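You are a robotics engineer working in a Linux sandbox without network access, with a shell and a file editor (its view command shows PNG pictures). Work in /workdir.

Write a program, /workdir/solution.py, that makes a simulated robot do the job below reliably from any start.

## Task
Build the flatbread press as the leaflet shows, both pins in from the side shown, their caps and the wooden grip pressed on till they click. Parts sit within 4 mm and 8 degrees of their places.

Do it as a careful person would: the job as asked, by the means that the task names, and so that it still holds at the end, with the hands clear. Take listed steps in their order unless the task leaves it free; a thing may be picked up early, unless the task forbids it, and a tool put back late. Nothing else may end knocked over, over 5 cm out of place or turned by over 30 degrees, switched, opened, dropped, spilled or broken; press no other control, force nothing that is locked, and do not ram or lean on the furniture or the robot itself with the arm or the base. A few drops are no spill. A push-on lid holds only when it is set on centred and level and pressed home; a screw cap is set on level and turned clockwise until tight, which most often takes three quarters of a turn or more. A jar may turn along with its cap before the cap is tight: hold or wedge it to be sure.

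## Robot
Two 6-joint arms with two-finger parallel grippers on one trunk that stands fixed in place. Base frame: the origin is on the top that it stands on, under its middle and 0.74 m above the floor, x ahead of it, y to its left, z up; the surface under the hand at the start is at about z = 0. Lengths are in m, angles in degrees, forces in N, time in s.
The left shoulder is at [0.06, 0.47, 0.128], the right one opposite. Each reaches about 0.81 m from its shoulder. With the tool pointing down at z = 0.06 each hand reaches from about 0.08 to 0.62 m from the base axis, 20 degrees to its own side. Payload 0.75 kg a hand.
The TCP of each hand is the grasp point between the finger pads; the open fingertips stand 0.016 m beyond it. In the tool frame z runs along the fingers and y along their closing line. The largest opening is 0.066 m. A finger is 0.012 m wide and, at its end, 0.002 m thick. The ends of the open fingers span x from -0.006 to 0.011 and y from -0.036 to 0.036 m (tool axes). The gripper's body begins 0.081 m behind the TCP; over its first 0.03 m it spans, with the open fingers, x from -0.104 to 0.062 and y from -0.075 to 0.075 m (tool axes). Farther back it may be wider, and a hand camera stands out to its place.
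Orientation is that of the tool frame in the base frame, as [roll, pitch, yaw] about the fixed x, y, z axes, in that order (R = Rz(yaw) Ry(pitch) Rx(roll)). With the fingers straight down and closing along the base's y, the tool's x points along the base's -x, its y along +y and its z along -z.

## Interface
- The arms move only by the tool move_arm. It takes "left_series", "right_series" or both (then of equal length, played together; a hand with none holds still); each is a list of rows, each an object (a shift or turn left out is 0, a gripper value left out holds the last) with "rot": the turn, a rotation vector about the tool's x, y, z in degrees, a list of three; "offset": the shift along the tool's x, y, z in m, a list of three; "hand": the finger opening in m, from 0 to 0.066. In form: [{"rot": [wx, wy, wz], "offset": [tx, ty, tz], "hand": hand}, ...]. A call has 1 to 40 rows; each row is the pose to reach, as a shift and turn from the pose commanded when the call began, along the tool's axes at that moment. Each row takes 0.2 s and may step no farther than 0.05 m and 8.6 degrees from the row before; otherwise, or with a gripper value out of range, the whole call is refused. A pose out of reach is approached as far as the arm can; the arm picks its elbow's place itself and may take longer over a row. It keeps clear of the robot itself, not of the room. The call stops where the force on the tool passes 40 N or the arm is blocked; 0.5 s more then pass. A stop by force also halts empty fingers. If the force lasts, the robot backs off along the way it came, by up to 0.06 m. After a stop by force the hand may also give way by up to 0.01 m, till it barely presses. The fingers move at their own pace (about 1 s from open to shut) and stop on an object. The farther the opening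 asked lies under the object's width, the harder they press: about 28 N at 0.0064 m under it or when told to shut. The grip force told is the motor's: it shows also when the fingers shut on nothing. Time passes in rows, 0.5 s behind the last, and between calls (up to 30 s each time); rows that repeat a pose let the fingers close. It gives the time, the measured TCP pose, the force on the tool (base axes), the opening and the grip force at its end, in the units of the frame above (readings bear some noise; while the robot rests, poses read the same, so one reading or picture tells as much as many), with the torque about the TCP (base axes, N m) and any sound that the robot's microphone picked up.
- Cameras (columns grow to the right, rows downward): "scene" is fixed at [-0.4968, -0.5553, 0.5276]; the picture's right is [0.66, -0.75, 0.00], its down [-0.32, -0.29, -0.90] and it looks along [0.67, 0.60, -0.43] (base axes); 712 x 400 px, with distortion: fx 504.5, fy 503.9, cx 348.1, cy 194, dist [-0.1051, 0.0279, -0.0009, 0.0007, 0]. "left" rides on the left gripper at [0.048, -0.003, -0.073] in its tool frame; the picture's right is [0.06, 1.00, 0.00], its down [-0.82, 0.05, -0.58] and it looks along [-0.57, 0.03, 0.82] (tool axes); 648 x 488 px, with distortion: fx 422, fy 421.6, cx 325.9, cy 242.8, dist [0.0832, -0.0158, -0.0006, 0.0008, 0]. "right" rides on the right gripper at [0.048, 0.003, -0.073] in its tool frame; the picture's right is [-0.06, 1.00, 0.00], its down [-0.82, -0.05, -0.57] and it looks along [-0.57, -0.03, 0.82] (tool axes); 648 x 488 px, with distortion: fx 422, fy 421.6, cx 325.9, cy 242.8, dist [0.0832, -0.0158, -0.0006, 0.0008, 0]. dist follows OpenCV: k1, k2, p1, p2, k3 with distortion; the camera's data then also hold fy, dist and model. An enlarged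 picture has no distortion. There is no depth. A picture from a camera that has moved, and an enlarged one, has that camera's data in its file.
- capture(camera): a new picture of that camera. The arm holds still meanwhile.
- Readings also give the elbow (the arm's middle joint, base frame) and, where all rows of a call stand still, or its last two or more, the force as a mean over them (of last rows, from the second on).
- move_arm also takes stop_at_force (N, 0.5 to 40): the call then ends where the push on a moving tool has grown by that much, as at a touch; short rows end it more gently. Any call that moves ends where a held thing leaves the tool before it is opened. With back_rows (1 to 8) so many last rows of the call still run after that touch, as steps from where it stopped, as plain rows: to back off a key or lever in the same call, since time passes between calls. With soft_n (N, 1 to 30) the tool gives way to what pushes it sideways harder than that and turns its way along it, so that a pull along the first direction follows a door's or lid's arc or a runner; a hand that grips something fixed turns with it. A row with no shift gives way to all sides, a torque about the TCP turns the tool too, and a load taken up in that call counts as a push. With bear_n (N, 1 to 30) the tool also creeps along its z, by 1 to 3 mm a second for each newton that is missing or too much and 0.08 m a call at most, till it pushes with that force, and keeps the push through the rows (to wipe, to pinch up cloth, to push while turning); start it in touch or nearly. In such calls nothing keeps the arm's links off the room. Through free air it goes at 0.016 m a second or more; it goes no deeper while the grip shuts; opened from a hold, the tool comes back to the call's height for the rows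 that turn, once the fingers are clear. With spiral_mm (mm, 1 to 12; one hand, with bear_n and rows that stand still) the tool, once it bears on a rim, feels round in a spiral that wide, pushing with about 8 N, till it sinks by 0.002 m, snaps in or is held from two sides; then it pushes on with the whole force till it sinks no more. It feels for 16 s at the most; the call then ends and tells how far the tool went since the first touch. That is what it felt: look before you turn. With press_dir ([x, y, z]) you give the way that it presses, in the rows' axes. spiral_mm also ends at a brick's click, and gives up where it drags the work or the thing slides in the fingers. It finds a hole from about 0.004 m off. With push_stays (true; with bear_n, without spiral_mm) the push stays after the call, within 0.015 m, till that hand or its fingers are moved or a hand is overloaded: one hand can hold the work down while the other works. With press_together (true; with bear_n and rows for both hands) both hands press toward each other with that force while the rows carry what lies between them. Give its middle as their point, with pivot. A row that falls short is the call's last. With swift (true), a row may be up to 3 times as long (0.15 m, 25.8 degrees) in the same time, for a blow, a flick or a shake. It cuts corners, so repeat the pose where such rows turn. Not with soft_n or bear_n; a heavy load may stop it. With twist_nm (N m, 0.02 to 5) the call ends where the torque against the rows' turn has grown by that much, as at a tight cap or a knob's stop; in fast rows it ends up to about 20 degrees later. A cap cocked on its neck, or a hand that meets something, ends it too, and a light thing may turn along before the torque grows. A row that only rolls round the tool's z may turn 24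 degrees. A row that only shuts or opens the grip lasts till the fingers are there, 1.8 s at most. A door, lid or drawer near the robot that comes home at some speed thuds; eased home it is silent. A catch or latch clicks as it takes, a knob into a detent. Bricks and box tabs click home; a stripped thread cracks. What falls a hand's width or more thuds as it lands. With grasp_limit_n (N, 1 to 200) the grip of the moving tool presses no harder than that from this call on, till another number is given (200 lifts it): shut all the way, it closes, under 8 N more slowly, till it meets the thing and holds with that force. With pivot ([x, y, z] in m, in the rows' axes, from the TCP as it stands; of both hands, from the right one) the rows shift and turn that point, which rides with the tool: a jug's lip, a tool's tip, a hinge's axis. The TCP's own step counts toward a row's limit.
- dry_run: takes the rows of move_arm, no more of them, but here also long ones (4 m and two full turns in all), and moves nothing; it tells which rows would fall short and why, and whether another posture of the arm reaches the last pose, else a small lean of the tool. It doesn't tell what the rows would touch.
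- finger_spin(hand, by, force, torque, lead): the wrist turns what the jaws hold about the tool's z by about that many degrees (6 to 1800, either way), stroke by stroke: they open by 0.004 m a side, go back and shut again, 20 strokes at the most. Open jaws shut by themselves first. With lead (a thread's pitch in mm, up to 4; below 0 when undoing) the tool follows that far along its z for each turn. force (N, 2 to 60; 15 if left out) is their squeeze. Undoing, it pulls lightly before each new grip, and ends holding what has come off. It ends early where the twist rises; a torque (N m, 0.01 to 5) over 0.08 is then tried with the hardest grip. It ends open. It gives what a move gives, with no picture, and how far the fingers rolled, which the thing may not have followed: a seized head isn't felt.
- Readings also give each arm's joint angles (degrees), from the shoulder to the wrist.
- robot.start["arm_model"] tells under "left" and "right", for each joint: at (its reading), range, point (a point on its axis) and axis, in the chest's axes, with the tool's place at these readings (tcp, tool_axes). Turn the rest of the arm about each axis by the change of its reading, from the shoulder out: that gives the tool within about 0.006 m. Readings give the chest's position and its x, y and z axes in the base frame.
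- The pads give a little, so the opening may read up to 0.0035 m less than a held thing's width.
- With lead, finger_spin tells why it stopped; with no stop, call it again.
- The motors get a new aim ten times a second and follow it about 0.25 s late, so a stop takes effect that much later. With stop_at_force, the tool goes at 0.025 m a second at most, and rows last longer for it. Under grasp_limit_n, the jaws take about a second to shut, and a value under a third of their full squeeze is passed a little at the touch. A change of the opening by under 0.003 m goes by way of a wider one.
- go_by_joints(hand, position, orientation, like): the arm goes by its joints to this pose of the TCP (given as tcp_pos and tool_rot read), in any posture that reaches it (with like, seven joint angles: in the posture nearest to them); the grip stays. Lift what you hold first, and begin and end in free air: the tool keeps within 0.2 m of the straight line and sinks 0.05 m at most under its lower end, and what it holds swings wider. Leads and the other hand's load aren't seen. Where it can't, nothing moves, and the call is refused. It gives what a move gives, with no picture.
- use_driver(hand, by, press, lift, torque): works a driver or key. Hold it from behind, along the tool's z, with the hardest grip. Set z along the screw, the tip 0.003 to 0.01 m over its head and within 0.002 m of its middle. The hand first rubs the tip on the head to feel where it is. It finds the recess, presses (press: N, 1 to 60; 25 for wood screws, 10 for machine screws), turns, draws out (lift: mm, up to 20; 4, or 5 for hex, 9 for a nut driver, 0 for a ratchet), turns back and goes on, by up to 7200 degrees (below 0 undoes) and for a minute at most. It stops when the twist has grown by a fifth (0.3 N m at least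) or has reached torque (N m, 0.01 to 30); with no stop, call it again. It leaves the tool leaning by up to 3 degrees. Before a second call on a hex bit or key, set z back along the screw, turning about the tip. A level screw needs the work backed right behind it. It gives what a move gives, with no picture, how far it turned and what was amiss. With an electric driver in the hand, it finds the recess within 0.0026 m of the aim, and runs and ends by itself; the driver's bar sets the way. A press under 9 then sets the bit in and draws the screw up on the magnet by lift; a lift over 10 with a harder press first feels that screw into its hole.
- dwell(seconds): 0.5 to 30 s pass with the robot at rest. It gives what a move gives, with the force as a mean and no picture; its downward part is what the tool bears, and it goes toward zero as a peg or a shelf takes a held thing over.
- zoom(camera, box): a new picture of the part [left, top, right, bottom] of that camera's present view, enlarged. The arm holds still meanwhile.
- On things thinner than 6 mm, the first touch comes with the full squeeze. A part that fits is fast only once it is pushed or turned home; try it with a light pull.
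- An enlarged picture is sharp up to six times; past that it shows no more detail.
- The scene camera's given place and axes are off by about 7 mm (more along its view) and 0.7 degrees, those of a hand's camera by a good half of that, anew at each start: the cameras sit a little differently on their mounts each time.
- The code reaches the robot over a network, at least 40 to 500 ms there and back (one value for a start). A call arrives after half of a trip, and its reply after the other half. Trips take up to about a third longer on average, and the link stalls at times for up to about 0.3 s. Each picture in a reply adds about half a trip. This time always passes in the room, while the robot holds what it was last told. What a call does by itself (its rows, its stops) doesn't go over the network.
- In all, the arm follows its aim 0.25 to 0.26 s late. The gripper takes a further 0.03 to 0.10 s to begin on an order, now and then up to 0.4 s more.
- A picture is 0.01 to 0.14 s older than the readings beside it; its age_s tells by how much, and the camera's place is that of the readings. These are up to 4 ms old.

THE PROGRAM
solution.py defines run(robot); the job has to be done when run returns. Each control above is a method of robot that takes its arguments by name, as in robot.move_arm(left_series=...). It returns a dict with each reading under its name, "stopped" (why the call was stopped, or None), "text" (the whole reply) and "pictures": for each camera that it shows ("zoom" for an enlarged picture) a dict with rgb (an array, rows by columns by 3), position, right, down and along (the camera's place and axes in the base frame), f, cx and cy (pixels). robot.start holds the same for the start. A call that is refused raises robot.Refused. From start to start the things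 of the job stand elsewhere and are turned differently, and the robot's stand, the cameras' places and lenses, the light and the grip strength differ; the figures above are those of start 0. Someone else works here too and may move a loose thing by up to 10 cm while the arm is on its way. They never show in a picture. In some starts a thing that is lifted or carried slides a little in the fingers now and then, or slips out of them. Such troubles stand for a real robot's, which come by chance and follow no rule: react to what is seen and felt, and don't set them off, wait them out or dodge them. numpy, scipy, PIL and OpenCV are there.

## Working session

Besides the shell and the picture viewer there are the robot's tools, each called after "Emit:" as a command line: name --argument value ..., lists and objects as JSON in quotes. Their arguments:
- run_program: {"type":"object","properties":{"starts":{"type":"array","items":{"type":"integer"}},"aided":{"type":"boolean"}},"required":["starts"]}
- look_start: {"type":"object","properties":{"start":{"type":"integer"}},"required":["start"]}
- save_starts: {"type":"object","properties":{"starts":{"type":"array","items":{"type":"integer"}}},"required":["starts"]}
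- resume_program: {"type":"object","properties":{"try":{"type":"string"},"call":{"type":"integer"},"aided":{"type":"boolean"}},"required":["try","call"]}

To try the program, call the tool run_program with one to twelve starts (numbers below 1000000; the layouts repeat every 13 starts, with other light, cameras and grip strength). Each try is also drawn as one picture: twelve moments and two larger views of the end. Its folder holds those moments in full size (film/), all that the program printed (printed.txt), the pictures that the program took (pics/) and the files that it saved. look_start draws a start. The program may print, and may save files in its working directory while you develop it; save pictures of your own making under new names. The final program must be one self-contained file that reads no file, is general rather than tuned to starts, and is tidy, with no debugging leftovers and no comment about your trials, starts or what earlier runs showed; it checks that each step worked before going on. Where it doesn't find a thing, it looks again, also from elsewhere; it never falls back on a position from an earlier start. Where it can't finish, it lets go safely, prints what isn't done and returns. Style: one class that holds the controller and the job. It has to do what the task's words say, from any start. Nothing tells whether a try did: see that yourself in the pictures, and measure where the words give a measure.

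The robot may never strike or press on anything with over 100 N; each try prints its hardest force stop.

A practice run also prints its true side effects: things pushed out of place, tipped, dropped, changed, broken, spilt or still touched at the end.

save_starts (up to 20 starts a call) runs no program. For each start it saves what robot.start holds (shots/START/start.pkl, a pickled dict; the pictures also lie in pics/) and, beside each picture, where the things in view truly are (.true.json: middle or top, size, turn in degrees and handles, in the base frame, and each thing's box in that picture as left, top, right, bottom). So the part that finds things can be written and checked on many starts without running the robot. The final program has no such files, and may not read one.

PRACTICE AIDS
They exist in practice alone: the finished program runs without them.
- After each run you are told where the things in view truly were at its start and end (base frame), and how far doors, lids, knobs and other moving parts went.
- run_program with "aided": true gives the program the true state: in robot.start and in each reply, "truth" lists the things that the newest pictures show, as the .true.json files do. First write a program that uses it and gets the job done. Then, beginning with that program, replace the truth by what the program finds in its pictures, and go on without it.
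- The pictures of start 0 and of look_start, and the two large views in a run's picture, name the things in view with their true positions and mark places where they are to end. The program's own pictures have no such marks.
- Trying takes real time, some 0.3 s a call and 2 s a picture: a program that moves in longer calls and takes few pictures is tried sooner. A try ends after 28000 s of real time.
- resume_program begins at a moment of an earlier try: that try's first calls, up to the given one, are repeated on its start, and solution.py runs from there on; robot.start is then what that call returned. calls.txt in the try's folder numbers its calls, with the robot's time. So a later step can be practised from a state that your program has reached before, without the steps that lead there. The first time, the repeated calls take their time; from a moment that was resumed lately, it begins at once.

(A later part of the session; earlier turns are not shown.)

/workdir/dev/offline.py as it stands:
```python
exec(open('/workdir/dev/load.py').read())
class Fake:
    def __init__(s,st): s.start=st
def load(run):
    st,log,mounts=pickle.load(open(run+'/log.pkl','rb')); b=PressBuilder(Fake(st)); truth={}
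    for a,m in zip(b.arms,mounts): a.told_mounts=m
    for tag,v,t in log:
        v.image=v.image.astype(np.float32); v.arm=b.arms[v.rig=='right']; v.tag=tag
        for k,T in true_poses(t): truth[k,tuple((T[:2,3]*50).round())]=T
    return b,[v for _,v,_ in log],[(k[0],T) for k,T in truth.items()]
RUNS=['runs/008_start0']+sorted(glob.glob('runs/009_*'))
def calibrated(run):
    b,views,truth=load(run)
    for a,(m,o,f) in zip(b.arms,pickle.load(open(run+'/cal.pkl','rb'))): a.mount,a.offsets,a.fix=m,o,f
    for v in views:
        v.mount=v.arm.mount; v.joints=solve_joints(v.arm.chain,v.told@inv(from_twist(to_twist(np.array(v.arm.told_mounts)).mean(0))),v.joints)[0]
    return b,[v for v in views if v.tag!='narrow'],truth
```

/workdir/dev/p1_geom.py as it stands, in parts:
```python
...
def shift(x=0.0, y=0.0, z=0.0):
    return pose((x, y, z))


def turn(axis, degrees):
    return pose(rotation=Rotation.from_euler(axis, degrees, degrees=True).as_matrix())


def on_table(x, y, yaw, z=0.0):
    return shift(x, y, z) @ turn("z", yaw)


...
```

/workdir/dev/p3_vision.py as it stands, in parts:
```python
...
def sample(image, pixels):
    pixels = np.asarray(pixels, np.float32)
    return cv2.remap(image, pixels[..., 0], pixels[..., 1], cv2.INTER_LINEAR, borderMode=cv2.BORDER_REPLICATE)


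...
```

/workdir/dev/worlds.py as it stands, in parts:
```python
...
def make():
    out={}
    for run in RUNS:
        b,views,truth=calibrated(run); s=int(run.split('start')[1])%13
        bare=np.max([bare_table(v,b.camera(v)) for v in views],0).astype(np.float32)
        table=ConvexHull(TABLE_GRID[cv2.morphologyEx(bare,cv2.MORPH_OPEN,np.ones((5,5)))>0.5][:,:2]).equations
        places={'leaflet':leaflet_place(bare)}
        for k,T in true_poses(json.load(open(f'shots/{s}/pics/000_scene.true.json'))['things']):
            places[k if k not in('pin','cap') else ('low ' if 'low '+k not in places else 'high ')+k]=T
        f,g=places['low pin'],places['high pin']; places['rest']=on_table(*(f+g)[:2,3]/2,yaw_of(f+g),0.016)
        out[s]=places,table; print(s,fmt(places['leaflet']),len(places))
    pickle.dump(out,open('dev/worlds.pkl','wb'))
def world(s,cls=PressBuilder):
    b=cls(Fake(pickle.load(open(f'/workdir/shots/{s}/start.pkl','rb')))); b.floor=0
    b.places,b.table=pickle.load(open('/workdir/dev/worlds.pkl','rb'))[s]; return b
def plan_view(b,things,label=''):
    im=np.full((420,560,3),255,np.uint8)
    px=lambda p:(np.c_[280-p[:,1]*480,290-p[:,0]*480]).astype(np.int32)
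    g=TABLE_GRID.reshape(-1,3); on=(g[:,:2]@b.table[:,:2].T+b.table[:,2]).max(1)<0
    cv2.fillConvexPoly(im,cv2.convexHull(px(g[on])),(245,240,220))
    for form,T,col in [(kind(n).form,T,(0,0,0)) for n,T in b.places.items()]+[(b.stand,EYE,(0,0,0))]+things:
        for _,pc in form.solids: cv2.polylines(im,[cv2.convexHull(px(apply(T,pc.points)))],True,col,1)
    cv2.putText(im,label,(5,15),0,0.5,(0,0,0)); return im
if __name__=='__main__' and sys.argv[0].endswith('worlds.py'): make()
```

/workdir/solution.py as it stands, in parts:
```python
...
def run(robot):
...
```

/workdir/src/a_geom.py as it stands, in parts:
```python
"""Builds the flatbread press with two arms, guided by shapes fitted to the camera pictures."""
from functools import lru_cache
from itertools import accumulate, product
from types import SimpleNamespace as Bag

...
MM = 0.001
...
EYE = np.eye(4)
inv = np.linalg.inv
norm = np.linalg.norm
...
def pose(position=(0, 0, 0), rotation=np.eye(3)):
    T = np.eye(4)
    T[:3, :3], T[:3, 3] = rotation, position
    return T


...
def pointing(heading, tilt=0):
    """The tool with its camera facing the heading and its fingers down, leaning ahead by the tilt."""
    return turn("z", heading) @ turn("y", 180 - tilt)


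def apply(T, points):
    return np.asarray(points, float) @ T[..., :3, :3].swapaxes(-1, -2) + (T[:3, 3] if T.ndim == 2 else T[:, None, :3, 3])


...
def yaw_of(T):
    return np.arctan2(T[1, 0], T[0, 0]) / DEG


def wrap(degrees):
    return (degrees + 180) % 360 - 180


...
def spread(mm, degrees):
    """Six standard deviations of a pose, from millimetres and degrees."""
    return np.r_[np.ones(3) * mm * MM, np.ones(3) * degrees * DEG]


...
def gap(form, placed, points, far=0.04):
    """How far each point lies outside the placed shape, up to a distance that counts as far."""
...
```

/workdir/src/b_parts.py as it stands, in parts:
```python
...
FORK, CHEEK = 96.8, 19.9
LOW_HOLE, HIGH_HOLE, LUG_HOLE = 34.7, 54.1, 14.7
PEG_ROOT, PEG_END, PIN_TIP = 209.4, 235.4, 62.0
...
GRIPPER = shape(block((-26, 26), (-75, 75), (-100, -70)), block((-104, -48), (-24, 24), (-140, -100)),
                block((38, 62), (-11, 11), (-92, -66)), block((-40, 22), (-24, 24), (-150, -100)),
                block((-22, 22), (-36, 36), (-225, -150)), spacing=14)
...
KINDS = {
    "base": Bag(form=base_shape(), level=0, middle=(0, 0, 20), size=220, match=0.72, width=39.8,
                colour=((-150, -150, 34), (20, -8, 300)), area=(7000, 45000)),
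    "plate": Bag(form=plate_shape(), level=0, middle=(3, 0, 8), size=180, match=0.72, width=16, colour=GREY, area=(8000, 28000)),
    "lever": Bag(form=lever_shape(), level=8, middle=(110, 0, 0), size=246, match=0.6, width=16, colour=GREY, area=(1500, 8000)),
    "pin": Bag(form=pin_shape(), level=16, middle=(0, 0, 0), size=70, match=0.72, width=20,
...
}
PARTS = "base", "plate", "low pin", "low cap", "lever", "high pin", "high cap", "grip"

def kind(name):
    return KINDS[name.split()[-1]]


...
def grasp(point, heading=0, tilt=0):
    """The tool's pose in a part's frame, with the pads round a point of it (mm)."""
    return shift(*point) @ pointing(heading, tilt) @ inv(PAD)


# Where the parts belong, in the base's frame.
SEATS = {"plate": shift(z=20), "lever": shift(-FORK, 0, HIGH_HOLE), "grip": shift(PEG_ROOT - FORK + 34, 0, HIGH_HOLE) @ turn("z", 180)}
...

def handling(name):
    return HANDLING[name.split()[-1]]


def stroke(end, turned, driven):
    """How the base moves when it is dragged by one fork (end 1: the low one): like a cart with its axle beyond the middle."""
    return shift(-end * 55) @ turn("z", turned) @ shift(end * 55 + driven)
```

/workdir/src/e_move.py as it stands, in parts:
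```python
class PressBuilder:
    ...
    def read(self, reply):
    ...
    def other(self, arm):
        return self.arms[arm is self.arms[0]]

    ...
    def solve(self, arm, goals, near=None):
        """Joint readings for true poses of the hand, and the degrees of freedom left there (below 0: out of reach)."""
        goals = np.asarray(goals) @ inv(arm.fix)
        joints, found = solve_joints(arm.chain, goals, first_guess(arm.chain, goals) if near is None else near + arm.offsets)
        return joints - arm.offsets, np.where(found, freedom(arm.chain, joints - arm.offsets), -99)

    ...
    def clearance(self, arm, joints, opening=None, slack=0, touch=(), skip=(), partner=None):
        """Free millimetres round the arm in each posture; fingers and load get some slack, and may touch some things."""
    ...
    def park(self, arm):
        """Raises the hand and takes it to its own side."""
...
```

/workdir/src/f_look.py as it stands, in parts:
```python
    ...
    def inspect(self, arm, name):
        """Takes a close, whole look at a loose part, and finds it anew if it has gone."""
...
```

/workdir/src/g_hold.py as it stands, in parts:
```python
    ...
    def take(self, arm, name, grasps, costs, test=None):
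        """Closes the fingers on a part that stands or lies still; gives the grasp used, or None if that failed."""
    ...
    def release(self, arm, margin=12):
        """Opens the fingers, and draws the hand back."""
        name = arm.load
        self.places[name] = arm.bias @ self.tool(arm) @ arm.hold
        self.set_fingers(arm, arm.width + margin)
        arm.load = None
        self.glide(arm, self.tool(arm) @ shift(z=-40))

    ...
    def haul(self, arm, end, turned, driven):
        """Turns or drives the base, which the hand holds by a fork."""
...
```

View /tmp/m.png

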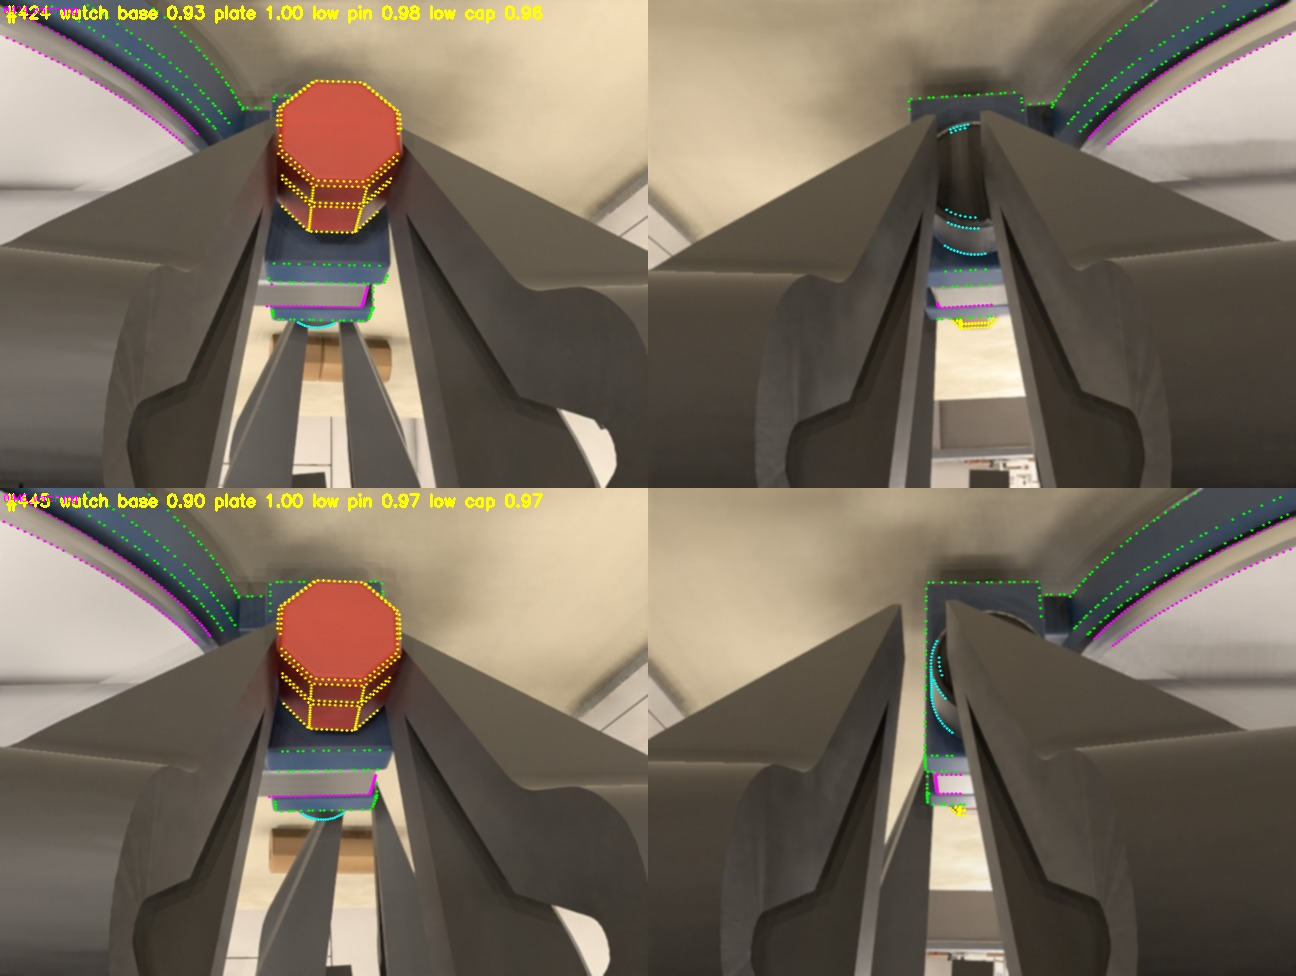

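```bash
cd /workdir; cat > /tmp/maps.py <<'EOF'
exec(open('/workdir/dev/worlds.py').read().replace("__name__=='__main__'","False"))
FL=(1,2,6,8,10,11,12)
s=int(sys.argv[1]); b=world(s); L,R=b.arms; P,Q=(L,R) if s in FL else (R,L); nom=180 if s in FL else 0
b.places.pop('base')
xs=np.arange(0.12,0.31,0.03); yaws=np.arange(-90,91,15); y=0.0
sites=np.array([on_table(x,y,nom+w) for x in xs for w in yaws])
def table(title,v):
    print(title); print('      '+' '.join('%4d'%w for w in yaws))
    for x,r in zip(xs,v.reshape(len(xs),-1)): print('%.2f  '%x+' '.join('%4d'%max(-9,q) for q in r))
def score(arm,T,opening=30):
    j,f=b.solve(arm,sites@T); c=np.full(len(f),-9.); ok=f>0
    if ok.any(): c[ok]=b.clearance(arm,j[ok],opening,slack=5,partner=[],skip=PARTS+('rest',),touch=('table',))
    return np.minimum(f,c)
t=time.time()
def part(arm,name,g):
    S=SEATS[name]; return np.minimum(score(arm,S@g),score(arm,S@shift(*handling(name).run_up)@g))
res={}
res['plate']=np.max([part(Q,'plate',grasp((9,0,19),0,t)) for t in (0,-10,10,20)],0)
res['lever']=np.max([part(P,'lever',grasp((104,0,2),180,t)) for t in (0,-10,10,20)],0)
for h in('low','high'):
    res[h+' pin']=np.max([part(P,h+' pin',grasp((-3,0,-3),0,t)) for t in (0,-10)],0)
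    res[h+' cap']=np.max([part(Q,h+' cap',grasp((-1,0,1),0,t)) for t in (20,30)],0)
    res[h+' brace']=np.max([score(P,SEATS[h+' pin']@shift(-8)@turn('x',r)@pointing(0,t)@shift(0.9,0,-16),8) for t in (45,) for r in(-30,-15,0,15,30)],0)
res['grip']=np.max([part(P,'grip',grasp((-8,0,0),0,t)) for t in (0,15,30,-15)],0)
print(time.time()-t)
def tables(keys):
    print('      '+' | '.join(('%-12s'%k).ljust(13*3-1) for k in keys))
    for i,x in enumerate(xs): print('%.2f  '%x+' | '.join(' '.join(('%2d'%q if q>0 else ' .') for q in res[k].reshape(len(xs),-1)[i]) for k in keys))
res['all']=np.min(list(res.values()),0)
tables(['plate','low pin','low cap','low brace']); tables(['lever','high pin','high cap','high brace']); tables(['grip','all'])
EOF
python3 /tmp/maps.py 0; python3 /tmp/maps.py 1
```

```text
3.055241346359253
      plate                                  | low pin                                | low cap                                | low brace                             
0.12  11 15 32 36 36 37 39 40 40 40 32 15  3 |  1 17 40 40 40 40 40 36 31 27 23 19 14 |  . 18 26 34 40 32 25 20 20 24 31 17  . |  1 27 32 26 13  3 24 35 37 35 31 27 19
0.15  39 38 38 40 40 40 40 40 40 40 40 25  8 |  6 31 40 40 40 40 39 34 29 25 20 16 10 |  . 13 23 32 39 35 27 21 20 23 30 26  5 |  7 28 33 27  8  9 27 38 38 37 28 25 15
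0.18  40 40 40 40 40 40 40 39 40 40 40 29 12 | 30 40 40 40 40 40 37 32 27 22 17 12  . |  .  . 20 28 36 37 29 23 20 22 29 36 23 | 23 38 35 23  3 14 31 40 37 34 29 22 11
0.21  40 40 40 40 40 40 39 37 38 40 40 33 16 | 40 40 40 40 40 39 34 29 23 18 13  .  . |  .  . 14 25 33 39 31 24 21 22 27 35 40 | 33 40 33 20  . 19 31 31 31 31 27 18  4
0.24  39 40 40 39 39 40 38 35 36 38 40 37 19 | 40 40 40 40 40 36 31 25 15 13  .  .  . |  .  .  . 19 17 27 34 26 22 22 26 34 40 | 40 40 32 16  2 23 20 20 22 24 21 13  .
0.27  37 37 37 37 38 39 36 33 33 36 38 40 23 | 40 40 40 40 38 29 23  3  .  .  .  .  . |  .  .  .  .  .  1 22 29 23 22 26 33 40 | 40 40 30 14  8 19  9  8  8  .  .  0  .
0.30  37 35 35 35 39 37 34 31 30 33 35 37 26 | 40 40 40 39 18  3  .  .  .  .  .  .  . |  .  .  .  .  .  .  . 17 25 23 26 32 40 | 40 38 28 11 11 10  0  1  .  .  .  .  .
      lever                                  | high pin                               | high cap                               | high brace                            
0.12  26 31 36 40 40 40 39 36 37 28 19  3  3 |  4  .  .  .  .  .  .  .  .  . 19 40 40 | 40 40 40 34 20 11  .  .  .  .  .  .  . |  .  .  .  .  .  .  9 16 32 40 40 40 38
0.15  39 40 40 40 40 40 40 40 40 33 16  .  7 | 15  0  .  .  .  .  . 12  1 18 40 40 40 | 40 40 40 36 29 24  7  .  .  .  .  .  7 |  .  .  .  .  .  .  4 21 35 40 40 40 35
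0.18  40 40 40 40 40 40 40 40 40 29 12  . 11 | 17 16  .  .  .  .  . 21 30 40 40 40 40 | 40 40 40 38 31 25 15  .  .  .  . 11 20 |  .  .  .  .  .  1  7 25 38 40 40 40 31
0.21  40 40 40 40 40 38 40 40 40 25  8  . 15 | 12 17 16  1  . 14 21 27 40 40 40 40 40 | 40 40 40 40 33 27 24 12  .  5  0 20 19 |  1  .  .  .  .  0 12 28 40 40 40 40 27
0.24  40 40 40 40 37 37 38 40 38 21  5  1 18 |  3 18 17 20 19 25 33 40 40 40 40 40 40 | 39 40 40 40 35 29 25 22 12 18 18 29 19 | 24 18 19 10  0  9 17 32 40 40 40 37 23
0.27  40 40 40 38 34 35 36 38 34 18  1  5 22 |  . 13 23 29 27 40 40 40 40 40 40 40 40 | 35 40 40 40 38 31 26 26 26 36 36 29 18 | 32 36 21 21  9  8 21 35 40 40 40 33 19
0.30  38 40 38 34 31 32 34 35 31 14  .  8 25 |  .  2 20 27 34 39 40 40 40 40 40 40 21 | 20 39 40 40 40 33 28 27 30 38 37 28 16 | 32 34 34 33 24  9 25 37 40 40 40 24  .
      grip                                   | all                                   
0.12  40 40 40 40 40 40 34 26 18  .  .  .  . |  .  .  .  .  .  .  .  .  .  .  .  .  .
0.15  40 40 40 40 40 38 31 23 12  .  .  .  . |  .  .  .  .  .  .  .  .  .  .  .  .  .
0.18  40 40 40 40 40 36 28 19  .  .  .  .  . |  .  .  .  .  .  .  .  .  .  .  .  .  .
0.21  40 40 40 40 36 22 20 11  .  .  .  .  . |  .  .  .  .  .  0 12 11  .  .  .  .  .
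0.24  40 40 40 35 10  .  .  .  .  .  .  .  . |  .  .  . 10  0  .  .  .  .  .  .  .  .
0.27  40 40 37  9  .  .  .  .  .  .  .  .  . |  .  .  .  .  .  .  .  .  .  .  .  .  .
0.30  40 40 11  .  .  .  .  .  .  .  .  .  . |  .  .  .  .  .  .  .  .  .  .  .  .  .
3.3963794708251953
      plate                                  | low pin                                | low cap                                | low brace                             
0.12  11 14 22 40 40 40 38 35 33 27 14  4  3 | 40 31 15  .  .  .  .  .  .  .  .  .  1 |  .  .  .  .  .  .  .  7 17 31 40 40 40 | 38 40 40 40 30 12  .  .  .  .  .  .  .
0.15  39 36 37 40 40 40 39 38 38 30 18  0  8 | 40 40 31 15  .  4  .  .  .  .  .  .  6 |  1  .  .  .  .  .  . 21 26 33 40 40 40 | 37 40 40 40 33 17  .  .  .  .  .  .  .
0.18  40 40 40 40 40 38 38 38 40 31 13  . 12 | 40 40 40 31 25 12  .  .  .  .  . 10 17 | 19  7  .  .  .  . 10 22 28 35 40 40 40 | 33 40 40 40 33 22  1  1  .  .  .  .  .
0.21  40 40 40 40 38 37 38 38 40 27  9  . 16 | 40 40 40 40 31 27  3  1  .  .  6 14 15 | 18 20  .  .  .  . 14 23 30 37 40 40 40 | 29 39 40 40 37 26  7  .  .  .  .  .  .
0.24  39 39 40 38 36 35 38 40 40 23  5  2 19 | 40 40 40 40 40 40 33 25  4 19 16 18 10 | 18 28 16 14  1 22 21 25 32 40 40 40 37 | 25 36 40 40 40 29 13  5  0  3 15 13 18
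0.27  37 40 38 36 33 34 36 38 36 19  2  5 23 | 40 40 40 40 40 40 40 39 26 28 22 15  . | 17 27 33 34 25 23 23 27 34 40 40 40 33 | 22 32 40 40 40 33 17  3  9 20 20 32 28
0.30  37 38 35 33 30 32 34 36 33 16  .  9 26 | 38 40 40 40 40 40 40 37 32 27 20  9  . | 15 26 35 35 27 23 24 29 37 40 40 38 29 | 22 28 38 40 40 33 22  3 16 25 32 32 30
      lever                                  | high pin                               | high cap                               | high brace                            
0.12  26 25 26 34 34 32 33 32 34 34 26 20  3 | 12 19 23 28 33 38 40 40 40 40 40 21  4 |  2 17 35 28 24 24 28 36 40 36 28 18  . | 20 30 33 36 39 38 26  9 17 31 35 30  5
0.15  39 34 35 40 40 40 40 40 40 40 40 24  7 |  4 16 21 25 30 35 40 40 40 40 40 31 15 | 12 28 33 27 23 25 30 38 40 33 24 12  . | 17 27 30 39 40 40 30 14 13 29 36 33 10
0.18  40 40 40 40 40 40 40 40 40 40 40 28 11 |  .  8 17 22 28 33 38 40 40 40 40 40 30 | 27 39 32 26 24 26 32 40 38 30 20  .  . | 12 23 32 36 39 40 32 18  9 26 39 40 24
0.21  40 40 40 40 40 40 40 38 39 40 40 31 15 |  .  .  8 18 24 30 35 40 40 40 40 40 40 | 40 38 31 25 24 28 35 40 35 26 14  .  . |  5 19 29 33 36 39 35 22  5 23 37 40 37
0.24  40 40 40 40 40 40 40 37 37 39 40 35 18 |  .  .  .  8 20 26 32 37 40 40 40 40 40 | 40 37 30 25 25 30 37 39 31 21  .  .  . |  . 14 25 34 36 36 38 26  8 20 34 40 40
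0.27  40 40 40 40 40 40 38 35 34 36 38 38 21 |  .  .  .  . 10 21 28 34 39 40 40 40 40 | 40 36 29 26 27 32 40 36 27 14  .  .  . |  .  6 21 30 34 38 39 29 13 18 32 40 40
0.30  38 39 39 39 40 40 37 33 31 33 35 36 24 |  .  .  .  .  . 13 23 30 36 40 40 40 40 | 40 35 29 27 29 34 36 31 21  .  .  .  . |  .  . 15 26 30 34 37 32 18 16 30 40 40
      grip                                   | all                                   
0.12  40 40 34 29 10  .  .  .  .  .  .  .  . |  .  .  .  .  .  .  .  .  .  .  .  .  .
0.15  40 40 39 31  9  .  .  .  . 13  .  .  . |  1  .  .  .  .  .  .  .  .  .  .  .  .
0.18  40 40 40 28  .  .  .  .  . 18  .  .  . |  .  7  .  .  .  .  .  .  .  .  .  .  .
0.21  40 40 40 36 12  .  .  . 12 18  .  .  . |  .  .  .  .  .  .  .  .  .  .  .  .  .
0.24  40 40 40 40 24  .  .  . 21 16  .  .  . |  .  .  .  8  1  .  .  .  0  3  .  .  .
0.27  40 40 40 40 32 21 18 21 25 12  .  .  . |  .  .  .  . 10 21 17  3  9 12  .  .  .
0.30  40 40 40 40 40 40 32 33 24  5  .  .  . |  .  .  .  .  . 13 22  3 16  .  .  .  .
```

```bash
cd /workdir; cat > /tmp/maps.py <<'EOF'
exec(open('/workdir/dev/worlds.py').read().replace("__name__=='__main__'","False"))
FL=(1,2,6,8,10,11,12)
s=int(sys.argv[1]); b=world(s); L,R=b.arms; P,Q=(L,R) if s in FL else (R,L); nom=180 if s in FL else 0
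b.places.pop('base')
xs=np.arange(0.14,0.29,0.02); yaws=np.arange(-90,31,10); ys=(-0.06,0,0.06)
sites=np.array([on_table(x,y,nom+w) for y in ys for x in xs for w in yaws])
def best(arm,Ts,run=EYE,opening=30,need=None):
    out=np.full(len(sites),-9.)
    for T in Ts:
        idx=np.flatnonzero((out<30)&(alive>5)); v=np.full(len(idx),99.)
        for W in ([T,run@T] if run is not EYE else [T]):
            if not len(idx): continue
            j,f=b.solve(arm,sites[idx]@W); v=np.minimum(v,f); ok=v>out[idx]
            if ok.any(): v[ok]=np.minimum(v[ok],b.clearance(arm,j[ok],opening,slack=5,partner=[],skip=PARTS+('rest',),touch=('table',)))
        out[idx]=np.maximum(out[idx],v)
    return out
t=time.time(); alive=np.full(len(sites),99.)
def part(arm,name,gs,rolls=(0,)):
    S=SEATS[name]; return best(arm,[S@turn('x',r)@g for r in rolls for g in gs],S@shift(*handling(name).run_up)@inv(S))
res={}
ro=(0,15,-15,30,-30)
res['grip']=part(P,'grip',[grasp((-8,0,0),0,t) for t in (0,15,30,-15,-30)]); alive=res['grip']
res['plate']=part(Q,'plate',[grasp((9,0,19),0,t) for t in (0,-10,10,20)])
res['lever']=part(P,'lever',[grasp((104,0,2),180,t) for t in (0,-10,10,20)])
for h in('low','high'):
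    res[h+' pin']=part(P,h+' pin',[grasp((-3,0,-3),0,t) for t in (0,-10)],ro)
    res[h+' cap']=part(Q,h+' cap',[grasp((-1,0,1),0,t) for t in (20,)],ro)
    res[h+' brace']=best(P,[SEATS[h+' pin']@shift(-8)@turn('x',r)@pointing(0,t)@shift(0.9,0,-16) for t in (45,) for r in ro+(45,-45)]+[SEATS[h+' pin']@shift(-8)@turn('x',r)@pointing(180,-t)@shift(-9,0,-16) for t in (35,) for r in ro],opening=8)
print(s,fmt(b.places['leaflet']),time.time()-t)
res['all']=np.min(list(res.values()),0)
keys=list(res)[:-1]; letters='GPLpcbqdh'; worst=np.argmin([res[k] for k in keys],0)
print('      '+' | '.join([' '.join('%3d'%w for w in yaws)]*3))
A=res['all'].reshape(3,len(xs),-1); W=worst.reshape(A.shape)
for i,x in enumerate(xs): print('%.2f  '%x+' | '.join(' '.join(('%2d'%q+letters[w] if q>0 else '  .') for q,w in zip(A[k,i],W[k,i])) for k in range(3)))
EOF
(python3 /tmp/maps.py 0 > /tmp/o0; python3 /tmp/maps.py 4 >>/tmp/o0) & (python3 /tmp/maps.py 1 >/tmp/o1; python3 /tmp/maps.py 2 >>/tmp/o1); wait; cat /tmp/o0 /tmp/o1
```

```text
0 [405.0 6.7 0.0 | 0.0 0.0 -1.0] 15.050637483596802
      -90 -80 -70 -60 -50 -40 -30 -20 -10   0  10  20  30 | -90 -80 -70 -60 -50 -40 -30 -20 -10   0  10  20  30 | -90 -80 -70 -60 -50 -40 -30 -20 -10   0  10  20  30
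0.14    .   .   .   .   .  1q  6q 13d  3d   .   .   .   . |   .   .   .   .   .   .   .   .   .   .   .   .   . |   .   .   .   .   .   .   .   .   .  2q  2q  9q   .
0.16    .   .   .   .  2h  3h 15q 17q 18d  8d  3d   .   . |   .   .   .   .   .   .   .   .  5h 16q 12d  4d   . |   .   .   .   .  0q   .   .   .   . 13h 15G  5G   .
0.18    .   .   .   .  0h  9h 16h 24h 29d 19d 10d  4d  8d |   .   .   .   .   .   .   .   . 11h 22q 18d 10d  4d |   .   .   .   .   .   .   .   .   . 18G 12G   .   .
0.20    .   .   .  6h  1h  9h 14h 23h 28h 27P 24d 15d 17d | 13h  1h   .   .   .   .  1h  2h  7h 28h 27G 24G 11d | 12h  8h  6h   .   .   .  2h   .  3h 15G   .   .   .
0.22    . 13c 15h 11h 10h  6h 12h 16G 11G 10G 11G 18G 24d | 20h 11h 11h  3h  8h  7h  1h  5h 12G 11G 12G 19G 18G | 24h 24h 11h  8h  6h  8h  6h   .  7h 11G   .   .   .
0.24    .  8c 17c 18h 12h 14h 10G   .   .   .   .   . 12G | 19c 14h 22h 19h 15h  6h  1h   .   .   .   .   . 13G | 24h 26q 19h 15h 18h 10h 11G   .   .   .   .   .   .
0.26    .   . 13c 20c 16h  8G   .   .   .   .   .   .   . | 15c 21c 26c 22h 23c  9G   .   .   .   .   .   .   . | 23q 24q 25q 26q 16h 10G   .   .   .   .   .   .   .
0.28    .   .  8c  7c 10c   .   .   .   .   .   .   .   . | 11c 12c  9c  8c 11c   .   .   .   .   .   .   .   . | 20c 14c 10c  9c 12c   .   .   .   .   .   .   .   .
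4 [337.9 -74.6 0.0 | 0.0 0.0 -8.0] 10.158888101577759
      -90 -80 -70 -60 -50 -40 -30 -20 -10   0  10  20  30 | -90 -80 -70 -60 -50 -40 -30 -20 -10   0  10  20  30 | -90 -80 -70 -60 -50 -40 -30 -20 -10   0  10  20  30
0.14    .   .   .   .   .  1q  6q 13d  3d   .   .   .   . |   .   .   .   .   .   .   .   .   .   .   .   .   . |   .   .   .   .   .   .   .   .   .  2q  2q  9q   .
0.16    .   .   .   .  2h  3h 14G  7G  5G  6G  3d   .   . |   .   .   .   .   .   .   .   .  5h 13G 12d  4d   . |   .   .   .   .  0q   .   .   .   . 13h 15G   .   .
0.18    .   .   .   .  0h  9h   .   .   .   .   .   .  8d |   .   .   .   .   .   .   .   .   .   .   . 10d  4d |   .   .   .   .   .   .   .   .   .   .  8G   .   .
0.20    .   .   .  6h  1h   .   .   .   .   .   .   .   . | 13h  1h   .   .   .   .   .   .   .   .   .   .  9G | 11h  8h  6h   .   .   .   .   .   .   .   .   .   .
0.22    .  4c  2c  4c   .   .   .   .   .   .   .   .   . | 16c 10h 10c  3h   .   .   .   .   .   .   .   .   . | 24h 19c 11h  8h  6h   .   .   .   .   .   .   .   .
0.24    .   .   .   .   .   .   .   .   .   .   .   .   . |   .   .   .   .   .   .   .   .   .   .   .   .   . |  8c  2c  0c  1c   .   .   .   .   .   .   .   .   .
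0.26    .   .   .   .   .   .   .   .   .   .   .   .   . |   .   .   .   .   .   .   .   .   .   .   .   .   . |   .   .   .   .   .   .   .   .   .   .   .   .   .
0.28    .   .   .   .   .   .   .   .   .   .   .   .   . |   .   .   .   .   .   .   .   .   .   .   .   .   . |   .   .   .   .   .   .   .   .   .   .   .   .   .
1 [-80.0 90.0 0.0 | 0.0 0.0 -178.0] 11.238991737365723
      -90 -80 -70 -60 -50 -40 -30 -20 -10   0  10  20  30 | -90 -80 -70 -60 -50 -40 -30 -20 -10   0  10  20  30 | -90 -80 -70 -60 -50 -40 -30 -20 -10   0  10  20  30
0.14    .   .   .   .   .   .   .   .   .   .   .   .   . |   .   .   .   .   .   .   .   .   .   .   .   .   . |   .   .   .   .   .   .   .   .   .   .   .   .   .
0.16   5h   .   .   .   .   .   .   .   .   .   .   .   . |  9c   .   .   .   .   .   .   .   .   .   .   .   . |  9c  5c  4c  2c   .   .   .   .   .   .   .   .   .
0.18    .   .  2c   .   .   .   .   .   .   .   .   .   . | 19h 13c   .   .  0c   .   .   .   .   .   .   .   . | 14d 21c 19c  6c   .   .  2c   .   .   .   .   .   .
0.20    .  7c  4c  3c  1c   .   .   .   .   .   .   .  1b | 16h 23h  6c   .  5c  4c  8G   .   .   .   .   .   . | 27c 23c 26c 17c  2c  9c 13c 14c   .   .   .   .   .
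0.22    .  4h 15h 10c  9c  7G   .   .   .   .  0b   .  3b | 12h 20h 17c  6c 16c 10c 17c   .   .   .   .   .   . | 26h 22c 26c 30c 17c 18c 20c 24P  8G   .   .   .   .
0.24    .   . 11h 20c 16c 14c 12G  8G  7G 12G 21G   .  4b |  7h 17h 23h 25c 21c 15c 19c  7G  5G   .  5G  4b  0b | 23h 22c 25c 30c 28P 26c 24P 22P 21G 12G  7G  8G 12G
0.26    .   .  7h 17h 20c 24q 23c 15G 14G 22G 22L  8b  9G |  0h 12h 20h 27h 29q 20c 21c 26G 14G 13G 14G 11b 10b | 20h 22c 25c 29P 26P 24P 21P 17P 22P 22G 14G 15G 22b
0.28    .   .   . 13h 21q 22q 23q 24q 24q 25q 19L  6L   . |   .  8h 17h 24h 30q 31q 27c 30q 28G 28G 26b 14b 17b | 16h 21c 24c 27P 24P 22P 17P 11P 19P 22P 25P 26b 22d
2 [-80.0 -50.0 0.0 | 0.0 0.0 178.0] 11.399230480194092
      -90 -80 -70 -60 -50 -40 -30 -20 -10   0  10  20  30 | -90 -80 -70 -60 -50 -40 -30 -20 -10   0  10  20  30 | -90 -80 -70 -60 -50 -40 -30 -20 -10   0  10  20  30
0.14    .   .   .   .   .   .   .   .   .   .   .   .   . |   .   .   .   .   .   .   .   .   .   .   .   .   . |   .   .   .   .   .   .   .   .   .   .   .   .   .
0.16   5h   .   .   .   .   .   .   .   .   .   .   .   . | 11c  0c   .   .   .   .   .   .   .   .   .   .   . |  8c  4c  4c  1c   .   .   .   .   .   .   .   .   .
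0.18    .   .  2c   .   .   .   .   .   .   .   .   .   . | 19h 14c   .   .  0c   .   .   .   .   .   .   .   . | 14d 21c 19c  6c   .   .  2c   .   .   .   .   .   .
0.20    .  7c  4c  3c  1c   .   .   .   .   .   .   .  1b | 16h 23h  7c   .  5c  4c  8G   .   .   .   .   .   . | 27c 23c 26c 19c  2c  9c 13c 14c   .   .   .   .   .
0.22    .  4h 15h 10c  9c  7G   .   .   .   .  0b   .  3b | 12h 20h 17c  6c 16c 10c 17c   .   .   .   .   .   . | 26h 22c 26c 30c 17c 18c 20c 24P  8G   .   .   .   .
0.24    .   . 11h 20c 16c 14c 12G  8G  7G 12G 21G   .  4b |  7h 17h 23h 26c 21c 15c 19c  7G  5G   .  5G  4b  0b | 23h 22c 25c 30c 29P 26c 24P 22P 21G 12G  7G  8G 12G
0.26    .   .  7h 17h 20c 24q 23c 15G 14G 22G 22L  8b  9G |   . 12h 20h 27h 29q 20c 21c 26G 14G 13G 14G 11b 10b | 20h 22c 25c 29P 27P 24P 21P 17P 22P 22G 14G 15G 22b
0.28    .   .   . 13h 21q 22q 23q 24q 24q 25q 19L  6L   . |   .  7h 17h 24h 30q 31q 27c 30q 28G 28G 26b 13b 17b | 16h 21c 24c 27P 24P 22P 18P 12P 19P 23P 25P 26b 22d
```

```bash
cd /workdir; python3 - <<'EOF'
import re
s=open('src/b_parts.py').read()
a=s.index("# Where the parts belong, in the base's frame."); z=s.index("def handling(name):")
s=s[:a]+'''# Where each part belongs on its mate, and so in the base's frame.
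MATES = {"plate": ("base", shift(z=20)), "lever": ("base", shift(-FORK, 0, HIGH_HOLE)),
         "grip": ("lever", shift(PEG_ROOT + 34) @ turn("z", 180))}
for hinge, hole in (("low", (FORK, 0, LOW_HOLE)), ("high", (-FORK, 0, HIGH_HOLE))):
    MATES[hinge + " pin"] = "base", shift(*hole) @ shift(y=-CHEEK - 8) @ turn("z", 90)
    MATES[hinge + " cap"] = hinge + " pin", shift(PIN_TIP - 0.5) @ turn("z", 180)
SEATS = {"base": EYE}
for part_name in PARTS[1:]:
    SEATS[part_name] = SEATS[MATES[part_name][0]] @ MATES[part_name][1]

# pads, heading, tilts: how the fingers take the part, the plainest first; rolls: how it may be turned about its axis;
# nose: the point that meets its mate first; axis: the way it goes in; mouth: how far from its seat the two meet;
# stop: how far from its seat the guiding ends; sight: how well it must be lined up; play: how it may lie once mounted.
ROLLS = 0, 15, -15, 30, -30
HANDLING = {
    "plate": Bag(pads=(9, 0, 19), heading=0, tilts=(0, -10, 10, 20, -20), rolls=(0,), nose=(FORK, 0, LUG_HOLE), axis=(0, 0, -1),
                 mouth=23.5, stop=0.5, sight=(1.5, 0.5, 9), play=spread((2, 2, 0.2), (0.2, 0.2, 2))),
    "lever": Bag(pads=(104, 0, 2), heading=180, tilts=(0, -10, 10, 20, -20), rolls=(0,), nose=(0, 0, 0), axis=(0, 0, -1),
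                 mouth=20, stop=0.5, sight=(1.5, 0.5, 9), play=spread((2, 1, 0.3), (0.3, 0.2, 3))),
    "pin": Bag(pads=(-3, 0, -2), heading=0, tilts=(10, 5, 0), rolls=ROLLS, nose=(PIN_TIP, 0, 0), axis=(1, 0, 0),
               mouth=54, stop=2.5, sight=(9, 0.7, 0.7), play=spread((5, 0.4, 0.5), (0.1, 0.5, 0.5))),
    "cap": Bag(pads=(-1, 0, 1), heading=0, tilts=(25, 20, 30, 35, 15, 40, 10), rolls=ROLLS, nose=(9, 0, 0), axis=(1, 0, 0),
               mouth=9.5, stop=5.5, sight=(9, 0.6, 0.6), play=spread((3, 0.5, 0.5), (30, 1, 1))),
    "grip": Bag(pads=(-8, 0, 0), heading=0, tilts=(15, 0, -15, 30, -30), rolls=(0,), nose=(34, 0, 0), axis=(1, 0, 0),
                mouth=26, stop=16, sight=(9, 0.6, 0.6), play=spread((5, 0.5, 0.5), (20, 0.5, 0.5))),
}

# Poses of the nearly shut hand whose fingertips back a pin's head, in the pin's frame.
NARROW = 7
BRACES = [(tip, shift(-8) @ turn("x", roll) @ pointing(heading, tilt) @ pose(-tip))
          for tip, heading, tilts in ((np.array((-0.9, 0, 16)) * MM, 0, (40, 50)), (np.array((9, 0, 16)) * MM, 180, (-25, -35)))
          for roll in ROLLS + (45, -45) for tilt in tilts]


'''+s[z:]
s=s.replace('''def stroke(end''','''def grasps_of(name):
    how = handling(name)
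    return np.array([grasp(how.pads, how.heading, tilt) for tilt in how.tilts])


def short_of(name, distance):
    """The shift that leaves a part so many mm short of its seat."""
    return shift(*np.multiply(handling(name).axis, -distance))


def stroke(end''')
open('src/b_parts.py','w').write(s)
s=open('src/a_geom.py').read()
s=s.replace("from functools import lru_cache\n","from functools import lru_cache\nfrom heapq import heappop, heappush\n")
open('src/a_geom.py','w').write(s)
EOF
cat > src/h_site.py <<'EOF'

    # ------------------------------------------------------------ where the press is built

    def worker(self, name):
        """The arm that mounts a part: the caps and the plate are left to the arm on the far side from the pins."""
        pins = self.arms[int(self.places["rest"][1, 3] < 0)]
        return self.other(pins) if name == "plate" or "cap" in name else pins

    def margins(self, arm, name, bases, hands, opening, held=None):
        """For each place of the base and each pose of the hand at it, how freely the arm gets there when it is a part's turn."""
        joints, free = self.solve(arm, (bases[:, None] @ hands).reshape(-1, 4, 4))
        ghost = Bag(**{**vars(arm), "load": None if held is None else name, "hold": held})
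        for batch in np.array_split(np.flatnonzero(free > 0), (free > 0).sum() // 200 + 1):
            if len(batch):
                room = self.clearance(ghost, joints[batch], opening, 8, ("table",), PARTS[:PARTS.index(name) + 1], [])
                free[batch] = np.minimum(2 * free[batch], room)
        return free.reshape(len(bases), -1)

    def ways(self, name, bases, grasps):
        """The margins with which a part can be mounted, for each place of the base, each grasp and each roll."""
        arm, how, result = self.worker(name), handling(name), []
        seats = np.array([SEATS[name] @ turn("x", roll) for roll in how.rolls])
        if "cap" in name:
            braces = np.array([SEATS[MATES[name][0]] @ brace for _, brace in BRACES])
            backed = self.margins(self.other(arm), name, bases, braces, NARROW)
        for chosen in grasps:
            ends = [self.margins(arm, name, bases, seats @ short_of(name, distance) @ chosen, kind(name).width, inv(chosen))
                    for distance in (0, how.mouth + 14)]
            if "cap" in name:
                between_hands = np.array([gap(GRIPPER, hand, apply(braces, GRIPPER.skin).reshape(-1, 3)).reshape(len(braces), -1).min(1)
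                                          for hand in seats @ chosen]) / MM
                ends.append(np.minimum(backed[:, None], 1.5 * between_hands).max(2))
            result.append(np.min(ends, 0))
        return np.stack(result, 1)

    def rate(self, bases, least=0):
        """The margins with which all that is left can be mounted at places of the base; those under the least are rough."""
        rating = np.full(len(bases), 26.0)
        for name in ("high pin", "low pin", "grip", "lever", "plate", "high cap", "low cap"):
            alive = rating > least
            if alive.any() and name not in self.mounted:
                grasps = grasps_of(name)[{"pin": slice(2, 3), "cap": slice(1, 2)}.get(name.split()[-1], slice(4))]
                rating[alive] = np.minimum(rating[alive], self.ways(name, bases[alive], grasps).max((1, 2)))
        return rating

    def distances(self, height):
        """A function that tells how many mm points lie from the nearest thing, the press aside, that reaches a height."""
        grid = np.mgrid[-60:120, -90:90].transpose(1, 2, 0).reshape(-1, 2) * 5 * MM
        things = [(self.stand, EYE)] + [(kind(name).form, T) for name, T in self.places.items() if name not in ("base", *self.mounted)]
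        free = np.min([gap(form, T, np.c_[grid, np.full(len(grid), height)]) for form, T in things], 0) > 3 * MM
        table = 5 * cv2.distanceTransform(free.reshape(180, 180).astype(np.uint8), cv2.DIST_L2, cv2.DIST_MASK_PRECISE)
        return lambda points: sample(table, (points[..., 1::-1] - grid[0, ::-1]) / (5 * MM))

    def elbow_room(self, distances, bases):
        """Free mm round the base at each of its places, which must also keep it on the table."""
        points = apply(bases, np.array([(0, 0, 0), (FORK, 0, 0), (-FORK, 0, 0)]) * MM)
        edge = -(bases[:, :2, 3] @ self.table[:, :2].T + self.table[:, 2]).max(1) / MM
        return np.minimum((distances(points) - (80, 24, 24)).min(1), 2 * (edge - 60))

    def sites(self):
        """The places of the base that suit the job best, and the margin that they all have."""
        bases = np.array([on_table(x, y, yaw) for x in np.arange(0.14, 0.31, 0.02) for y in np.arange(-0.12, 0.13, 0.02)
                          for yaw in range(0, 360, 10)])
        room = self.elbow_room(self.distances(0.012), bases)
        for least in (21, 13, 6):
            roomy = bases[room > least + 4]
            rating = self.rate(roomy, least)
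            if (rating > least).sum() >= 3:
                best = np.argsort(-rating)[:max(3, (rating > max(least, rating.max() - 3)).sum())]
                return roomy[best], rating[best].min()
        raise RuntimeError("there is no room to build the press")

    def strokes_to(self, sites, barred):
        """A cheap row of strokes (fork, degrees, mm) that drags the base to one of the sites, not begun by a barred fork."""
        low, tall, start = self.distances(0.012), self.distances(0.11), self.places["base"]
        moves = [(end, *move) for end in (1, -1) for move in ((10, 0), (-10, 0), (0, 14), (0, -14))]
        steps, ends = np.array([stroke(*move) for move in moves]), np.array([move[0] for move in moves])
        need, yaws = min(14, self.elbow_room(low, start[None])[0] - 2), np.array([yaw_of(site) for site in sites])
        queue, seen = [(0, 0, 0, start, [])], set()
        while queue:
            _, _, cost, base, done = heappop(queue)
            key = (*(base[:2, 3] / (8 * MM)).round(), round(yaw_of(base) / 10), done and done[-1][0] or 0)
            if key in seen:
                continue
            seen.add(key)
            turns, distance = np.abs(wrap(yaws - yaw_of(base))), norm(sites[:, :2, 3] - base[:2, 3], axis=1) / MM
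            if done and ((turns < 6) & (distance < 8)).any():
                return done
            room = self.elbow_room(low, base @ steps)
            forks = (base @ np.concatenate([steps, [EYE] * 8]) @ np.c_[np.r_[ends, ends] * FORK * MM, np.zeros((16, 2)), np.ones(16)][..., None])
            handy = tall(forks[None, :, :, 0]).reshape(2, 8).min(0)
            for k in np.flatnonzero((room > need) & (handy > 72)):
                if done or ends[k] not in barred:
                    change = 0 if done and done[-1] == moves[k] else 1 if done and done[-1][0] == ends[k] else 5
                    total = cost + 1 + change + max(0, 28 - room[k]) / 8 + max(0, 95 - handy[k]) / 15
                    heappush(queue, (total + 1.5 * np.maximum(turns / 10, distance / 14).min(), len(seen) * 8 + k, total,
                                     base @ steps[k], done + [moves[k]]))
        raise RuntimeError("the base can't be brought to a place where the press can be built")

    def drag(self, strokes):
        """Takes the base by a fork, and does as many of the first strokes as one grasp allows; tells whether it did any."""
        end, best = strokes[0][0], (0,)
        strokes = list(takewhile(lambda move: move[0] == end, strokes))[:8]
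        course = np.array(list(accumulate([stroke(*move) for move in strokes], np.matmul, initial=self.places["base"])))
        for arm, heading, tilt in product(self.arms, (0, 180), (0, 15, -15)):
            chosen = grasp((end * FORK, 0, 32 if end > 0 else 48), heading, tilt)
            joints, free = self.solve(arm, course @ chosen)
            room = np.minimum(2 * free, self.clearance(arm, joints, 50, 8, ("table",), ("base",)))
            count = len(list(takewhile(bool, (room > 10) & (np.abs(np.diff(joints, axis=0, prepend=joints[:1])).max(1) < 1)))) - 1
            if count > 0 and self.approach(arm, "base", chosen) is not None:
                best = max(best, (count + min(room[:count + 1].min(), 30) / 15 - abs(tilt) / 20, count, arm, chosen), key=lambda option: option[0])
        if not best[0]:
            return False
        _, count, arm, chosen = best
        if self.take(arm, "base", chosen):
            for move, same in groupby(strokes[:count]):
                self.haul(arm, end, *np.multiply(move[1:], len(list(same))))
            self.release(arm)
        self.inspect(arm, "base")
        self.park(arm)
        return True

    def set_base(self):
        """Drags the base till it stands where both arms can do all the steps."""
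        sites, margin = self.sites()
        barred = []
        for attempt in range(14):
            if self.rate(self.places["base"][None])[0] > min(20, margin - 3) - attempt * margin / 30:
                return
            strokes = self.strokes_to(sites, barred)
            barred = [] if self.drag(strokes) else barred + [strokes[0][0]]
        raise RuntimeError("the base doesn't come to its place")
EOF
sed -i 's/from itertools import accumulate, product/from itertools import accumulate, groupby, product, takewhile/' src/a_geom.py
git -C /workdir status >/dev/null 2>&1; mkdir -p old/v1; cp src/g_hold.py src/h_steps.py old/v1/; rm src/h_steps.py
cat > /tmp/t_site.py <<'EOF'
exec(open('/workdir/dev/worlds.py').read().replace("__name__=='__main__'","False"))
ims=[]
for s in map(int,sys.argv[1:]):
    b=world(s); t=time.time()
    try:
        sites,m=b.sites(); t1=time.time(); st=b.strokes_to(sites,[])
    except RuntimeError as e: print(s,e); continue
    B=b.places['base']; course=list(accumulate([stroke(*q) for q in st],np.matmul,initial=B))
    print(s,'%.0fs %.0fs'%(t1-t,time.time()-t1),len(sites),'margin %.0f'%m,'from',fmt(B),'to',fmt(course[-1]),'%.0f'%b.rate(course[-1][None])[0],[(k[0],k[1]*n,k[2]*n) for k,n in ((k,len(list(g))) for k,g in groupby(st))],flush=True)
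    cv2.imwrite(f'/tmp/plan{s:02d}.png',plan_view(b,[(KINDS['base'].form,T,(0,0,255)) for T in course[1:]]+[(kind(n).form,course[-1]@SEATS[n],(0,160,0)) for n in('base','lever','grip')],str(s)))
EOF
(python3 /tmp/t_site.py 0 1 2 3 4 5 6 > /tmp/o0 2>&1) & python3 /tmp/t_site.py 7 8 9 10 11 12 > /tmp/o1 2>&1; wait; cat /tmp/o0 /tmp/o1
```

```text
0 99s 0s 131 margin 23 from [223.0 34.0 0.0 | 0.0 0.0 -131.0] to [258.1 20.5 0.0 | 0.0 0.0 -91.0] 26 [(1, 40, 0)]
1 161s 0s 364 margin 23 from [238.0 30.0 0.0 | 0.0 0.0 63.0] to [244.4 42.5 0.0 | 0.0 0.0 63.0] 26 [(1, 0, 14)]
2 75s 0s 115 margin 23 from [194.0 -5.0 0.0 | 0.0 0.0 177.0] to [277.6 0.2 0.0 | 0.0 0.0 -173.0] 16 [(-1, 0, -84), (-1, 10, 0)]
3 99s 0s 153 margin 23 from [191.0 -23.0 0.0 | 0.0 0.0 -6.0] to [204.9 -24.5 0.0 | 0.0 0.0 -6.0] 23 [(1, 0, 14)]
4 17s 0s 29 margin 23 from [178.0 72.0 0.0 | 0.0 0.0 78.0] to [215.3 77.2 0.0 | 0.0 0.0 -62.0] 20 [(1, -60, 0), (-1, -60, 0), (1, -20, 0)]
5 18s 0s 17 margin 23 from [168.0 75.0 0.0 | 0.0 0.0 -179.0] to [224.7 82.6 0.0 | 0.0 0.0 -89.0] 18 [(-1, 10, 0), (-1, 0, -28), (-1, 30, 0), (1, 50, 0), (1, 0, 14)]
6 61s 0s 206 margin 23 from [230.0 91.0 0.0 | 0.0 0.0 -119.0] to [266.0 97.3 0.0 | 0.0 0.0 -139.0] 26 [(-1, -20, 0), (-1, 0, -28)]
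7 19s 0s 26 margin 23 from [177.0 82.0 0.0 | 0.0 0.0 105.0] to [258.1 72.4 0.0 | 0.0 0.0 -105.0] 18 [(-1, 70, 0), (1, 80, 0)]
8 145s 0s 226 margin 23 from [200.0 -6.0 0.0 | 0.0 0.0 -160.0] to [261.7 26.6 0.0 | 0.0 0.0 -150.0] 26 [(-1, 0, -70), (-1, 10, 0)]
9 88s 0s 130 margin 23 from [230.0 102.0 0.0 | 0.0 0.0 56.0] to [238.8 18.2 0.0 | 0.0 0.0 -44.0] 19 [(1, -100, 0)]
10 57s 0s 72 margin 23 from [197.0 -38.0 0.0 | 0.0 0.0 -175.0] to [265.1 -22.5 0.0 | 0.0 0.0 -165.0] 26 [(-1, 0, -70), (-1, 10, 0)]
11 47s 0s 34 margin 23 from [191.0 37.0 0.0 | 0.0 0.0 90.0] to [218.5 44.4 0.0 | 0.0 0.0 120.0] 26 [(-1, 30, 0)]
12 70s 0s 63 margin 23 from [150.0 -6.0 0.0 | 0.0 0.0 85.0] to [159.4 -7.7 0.0 | 0.0 0.0 75.0] 19 [(1, -10, 0)]
```

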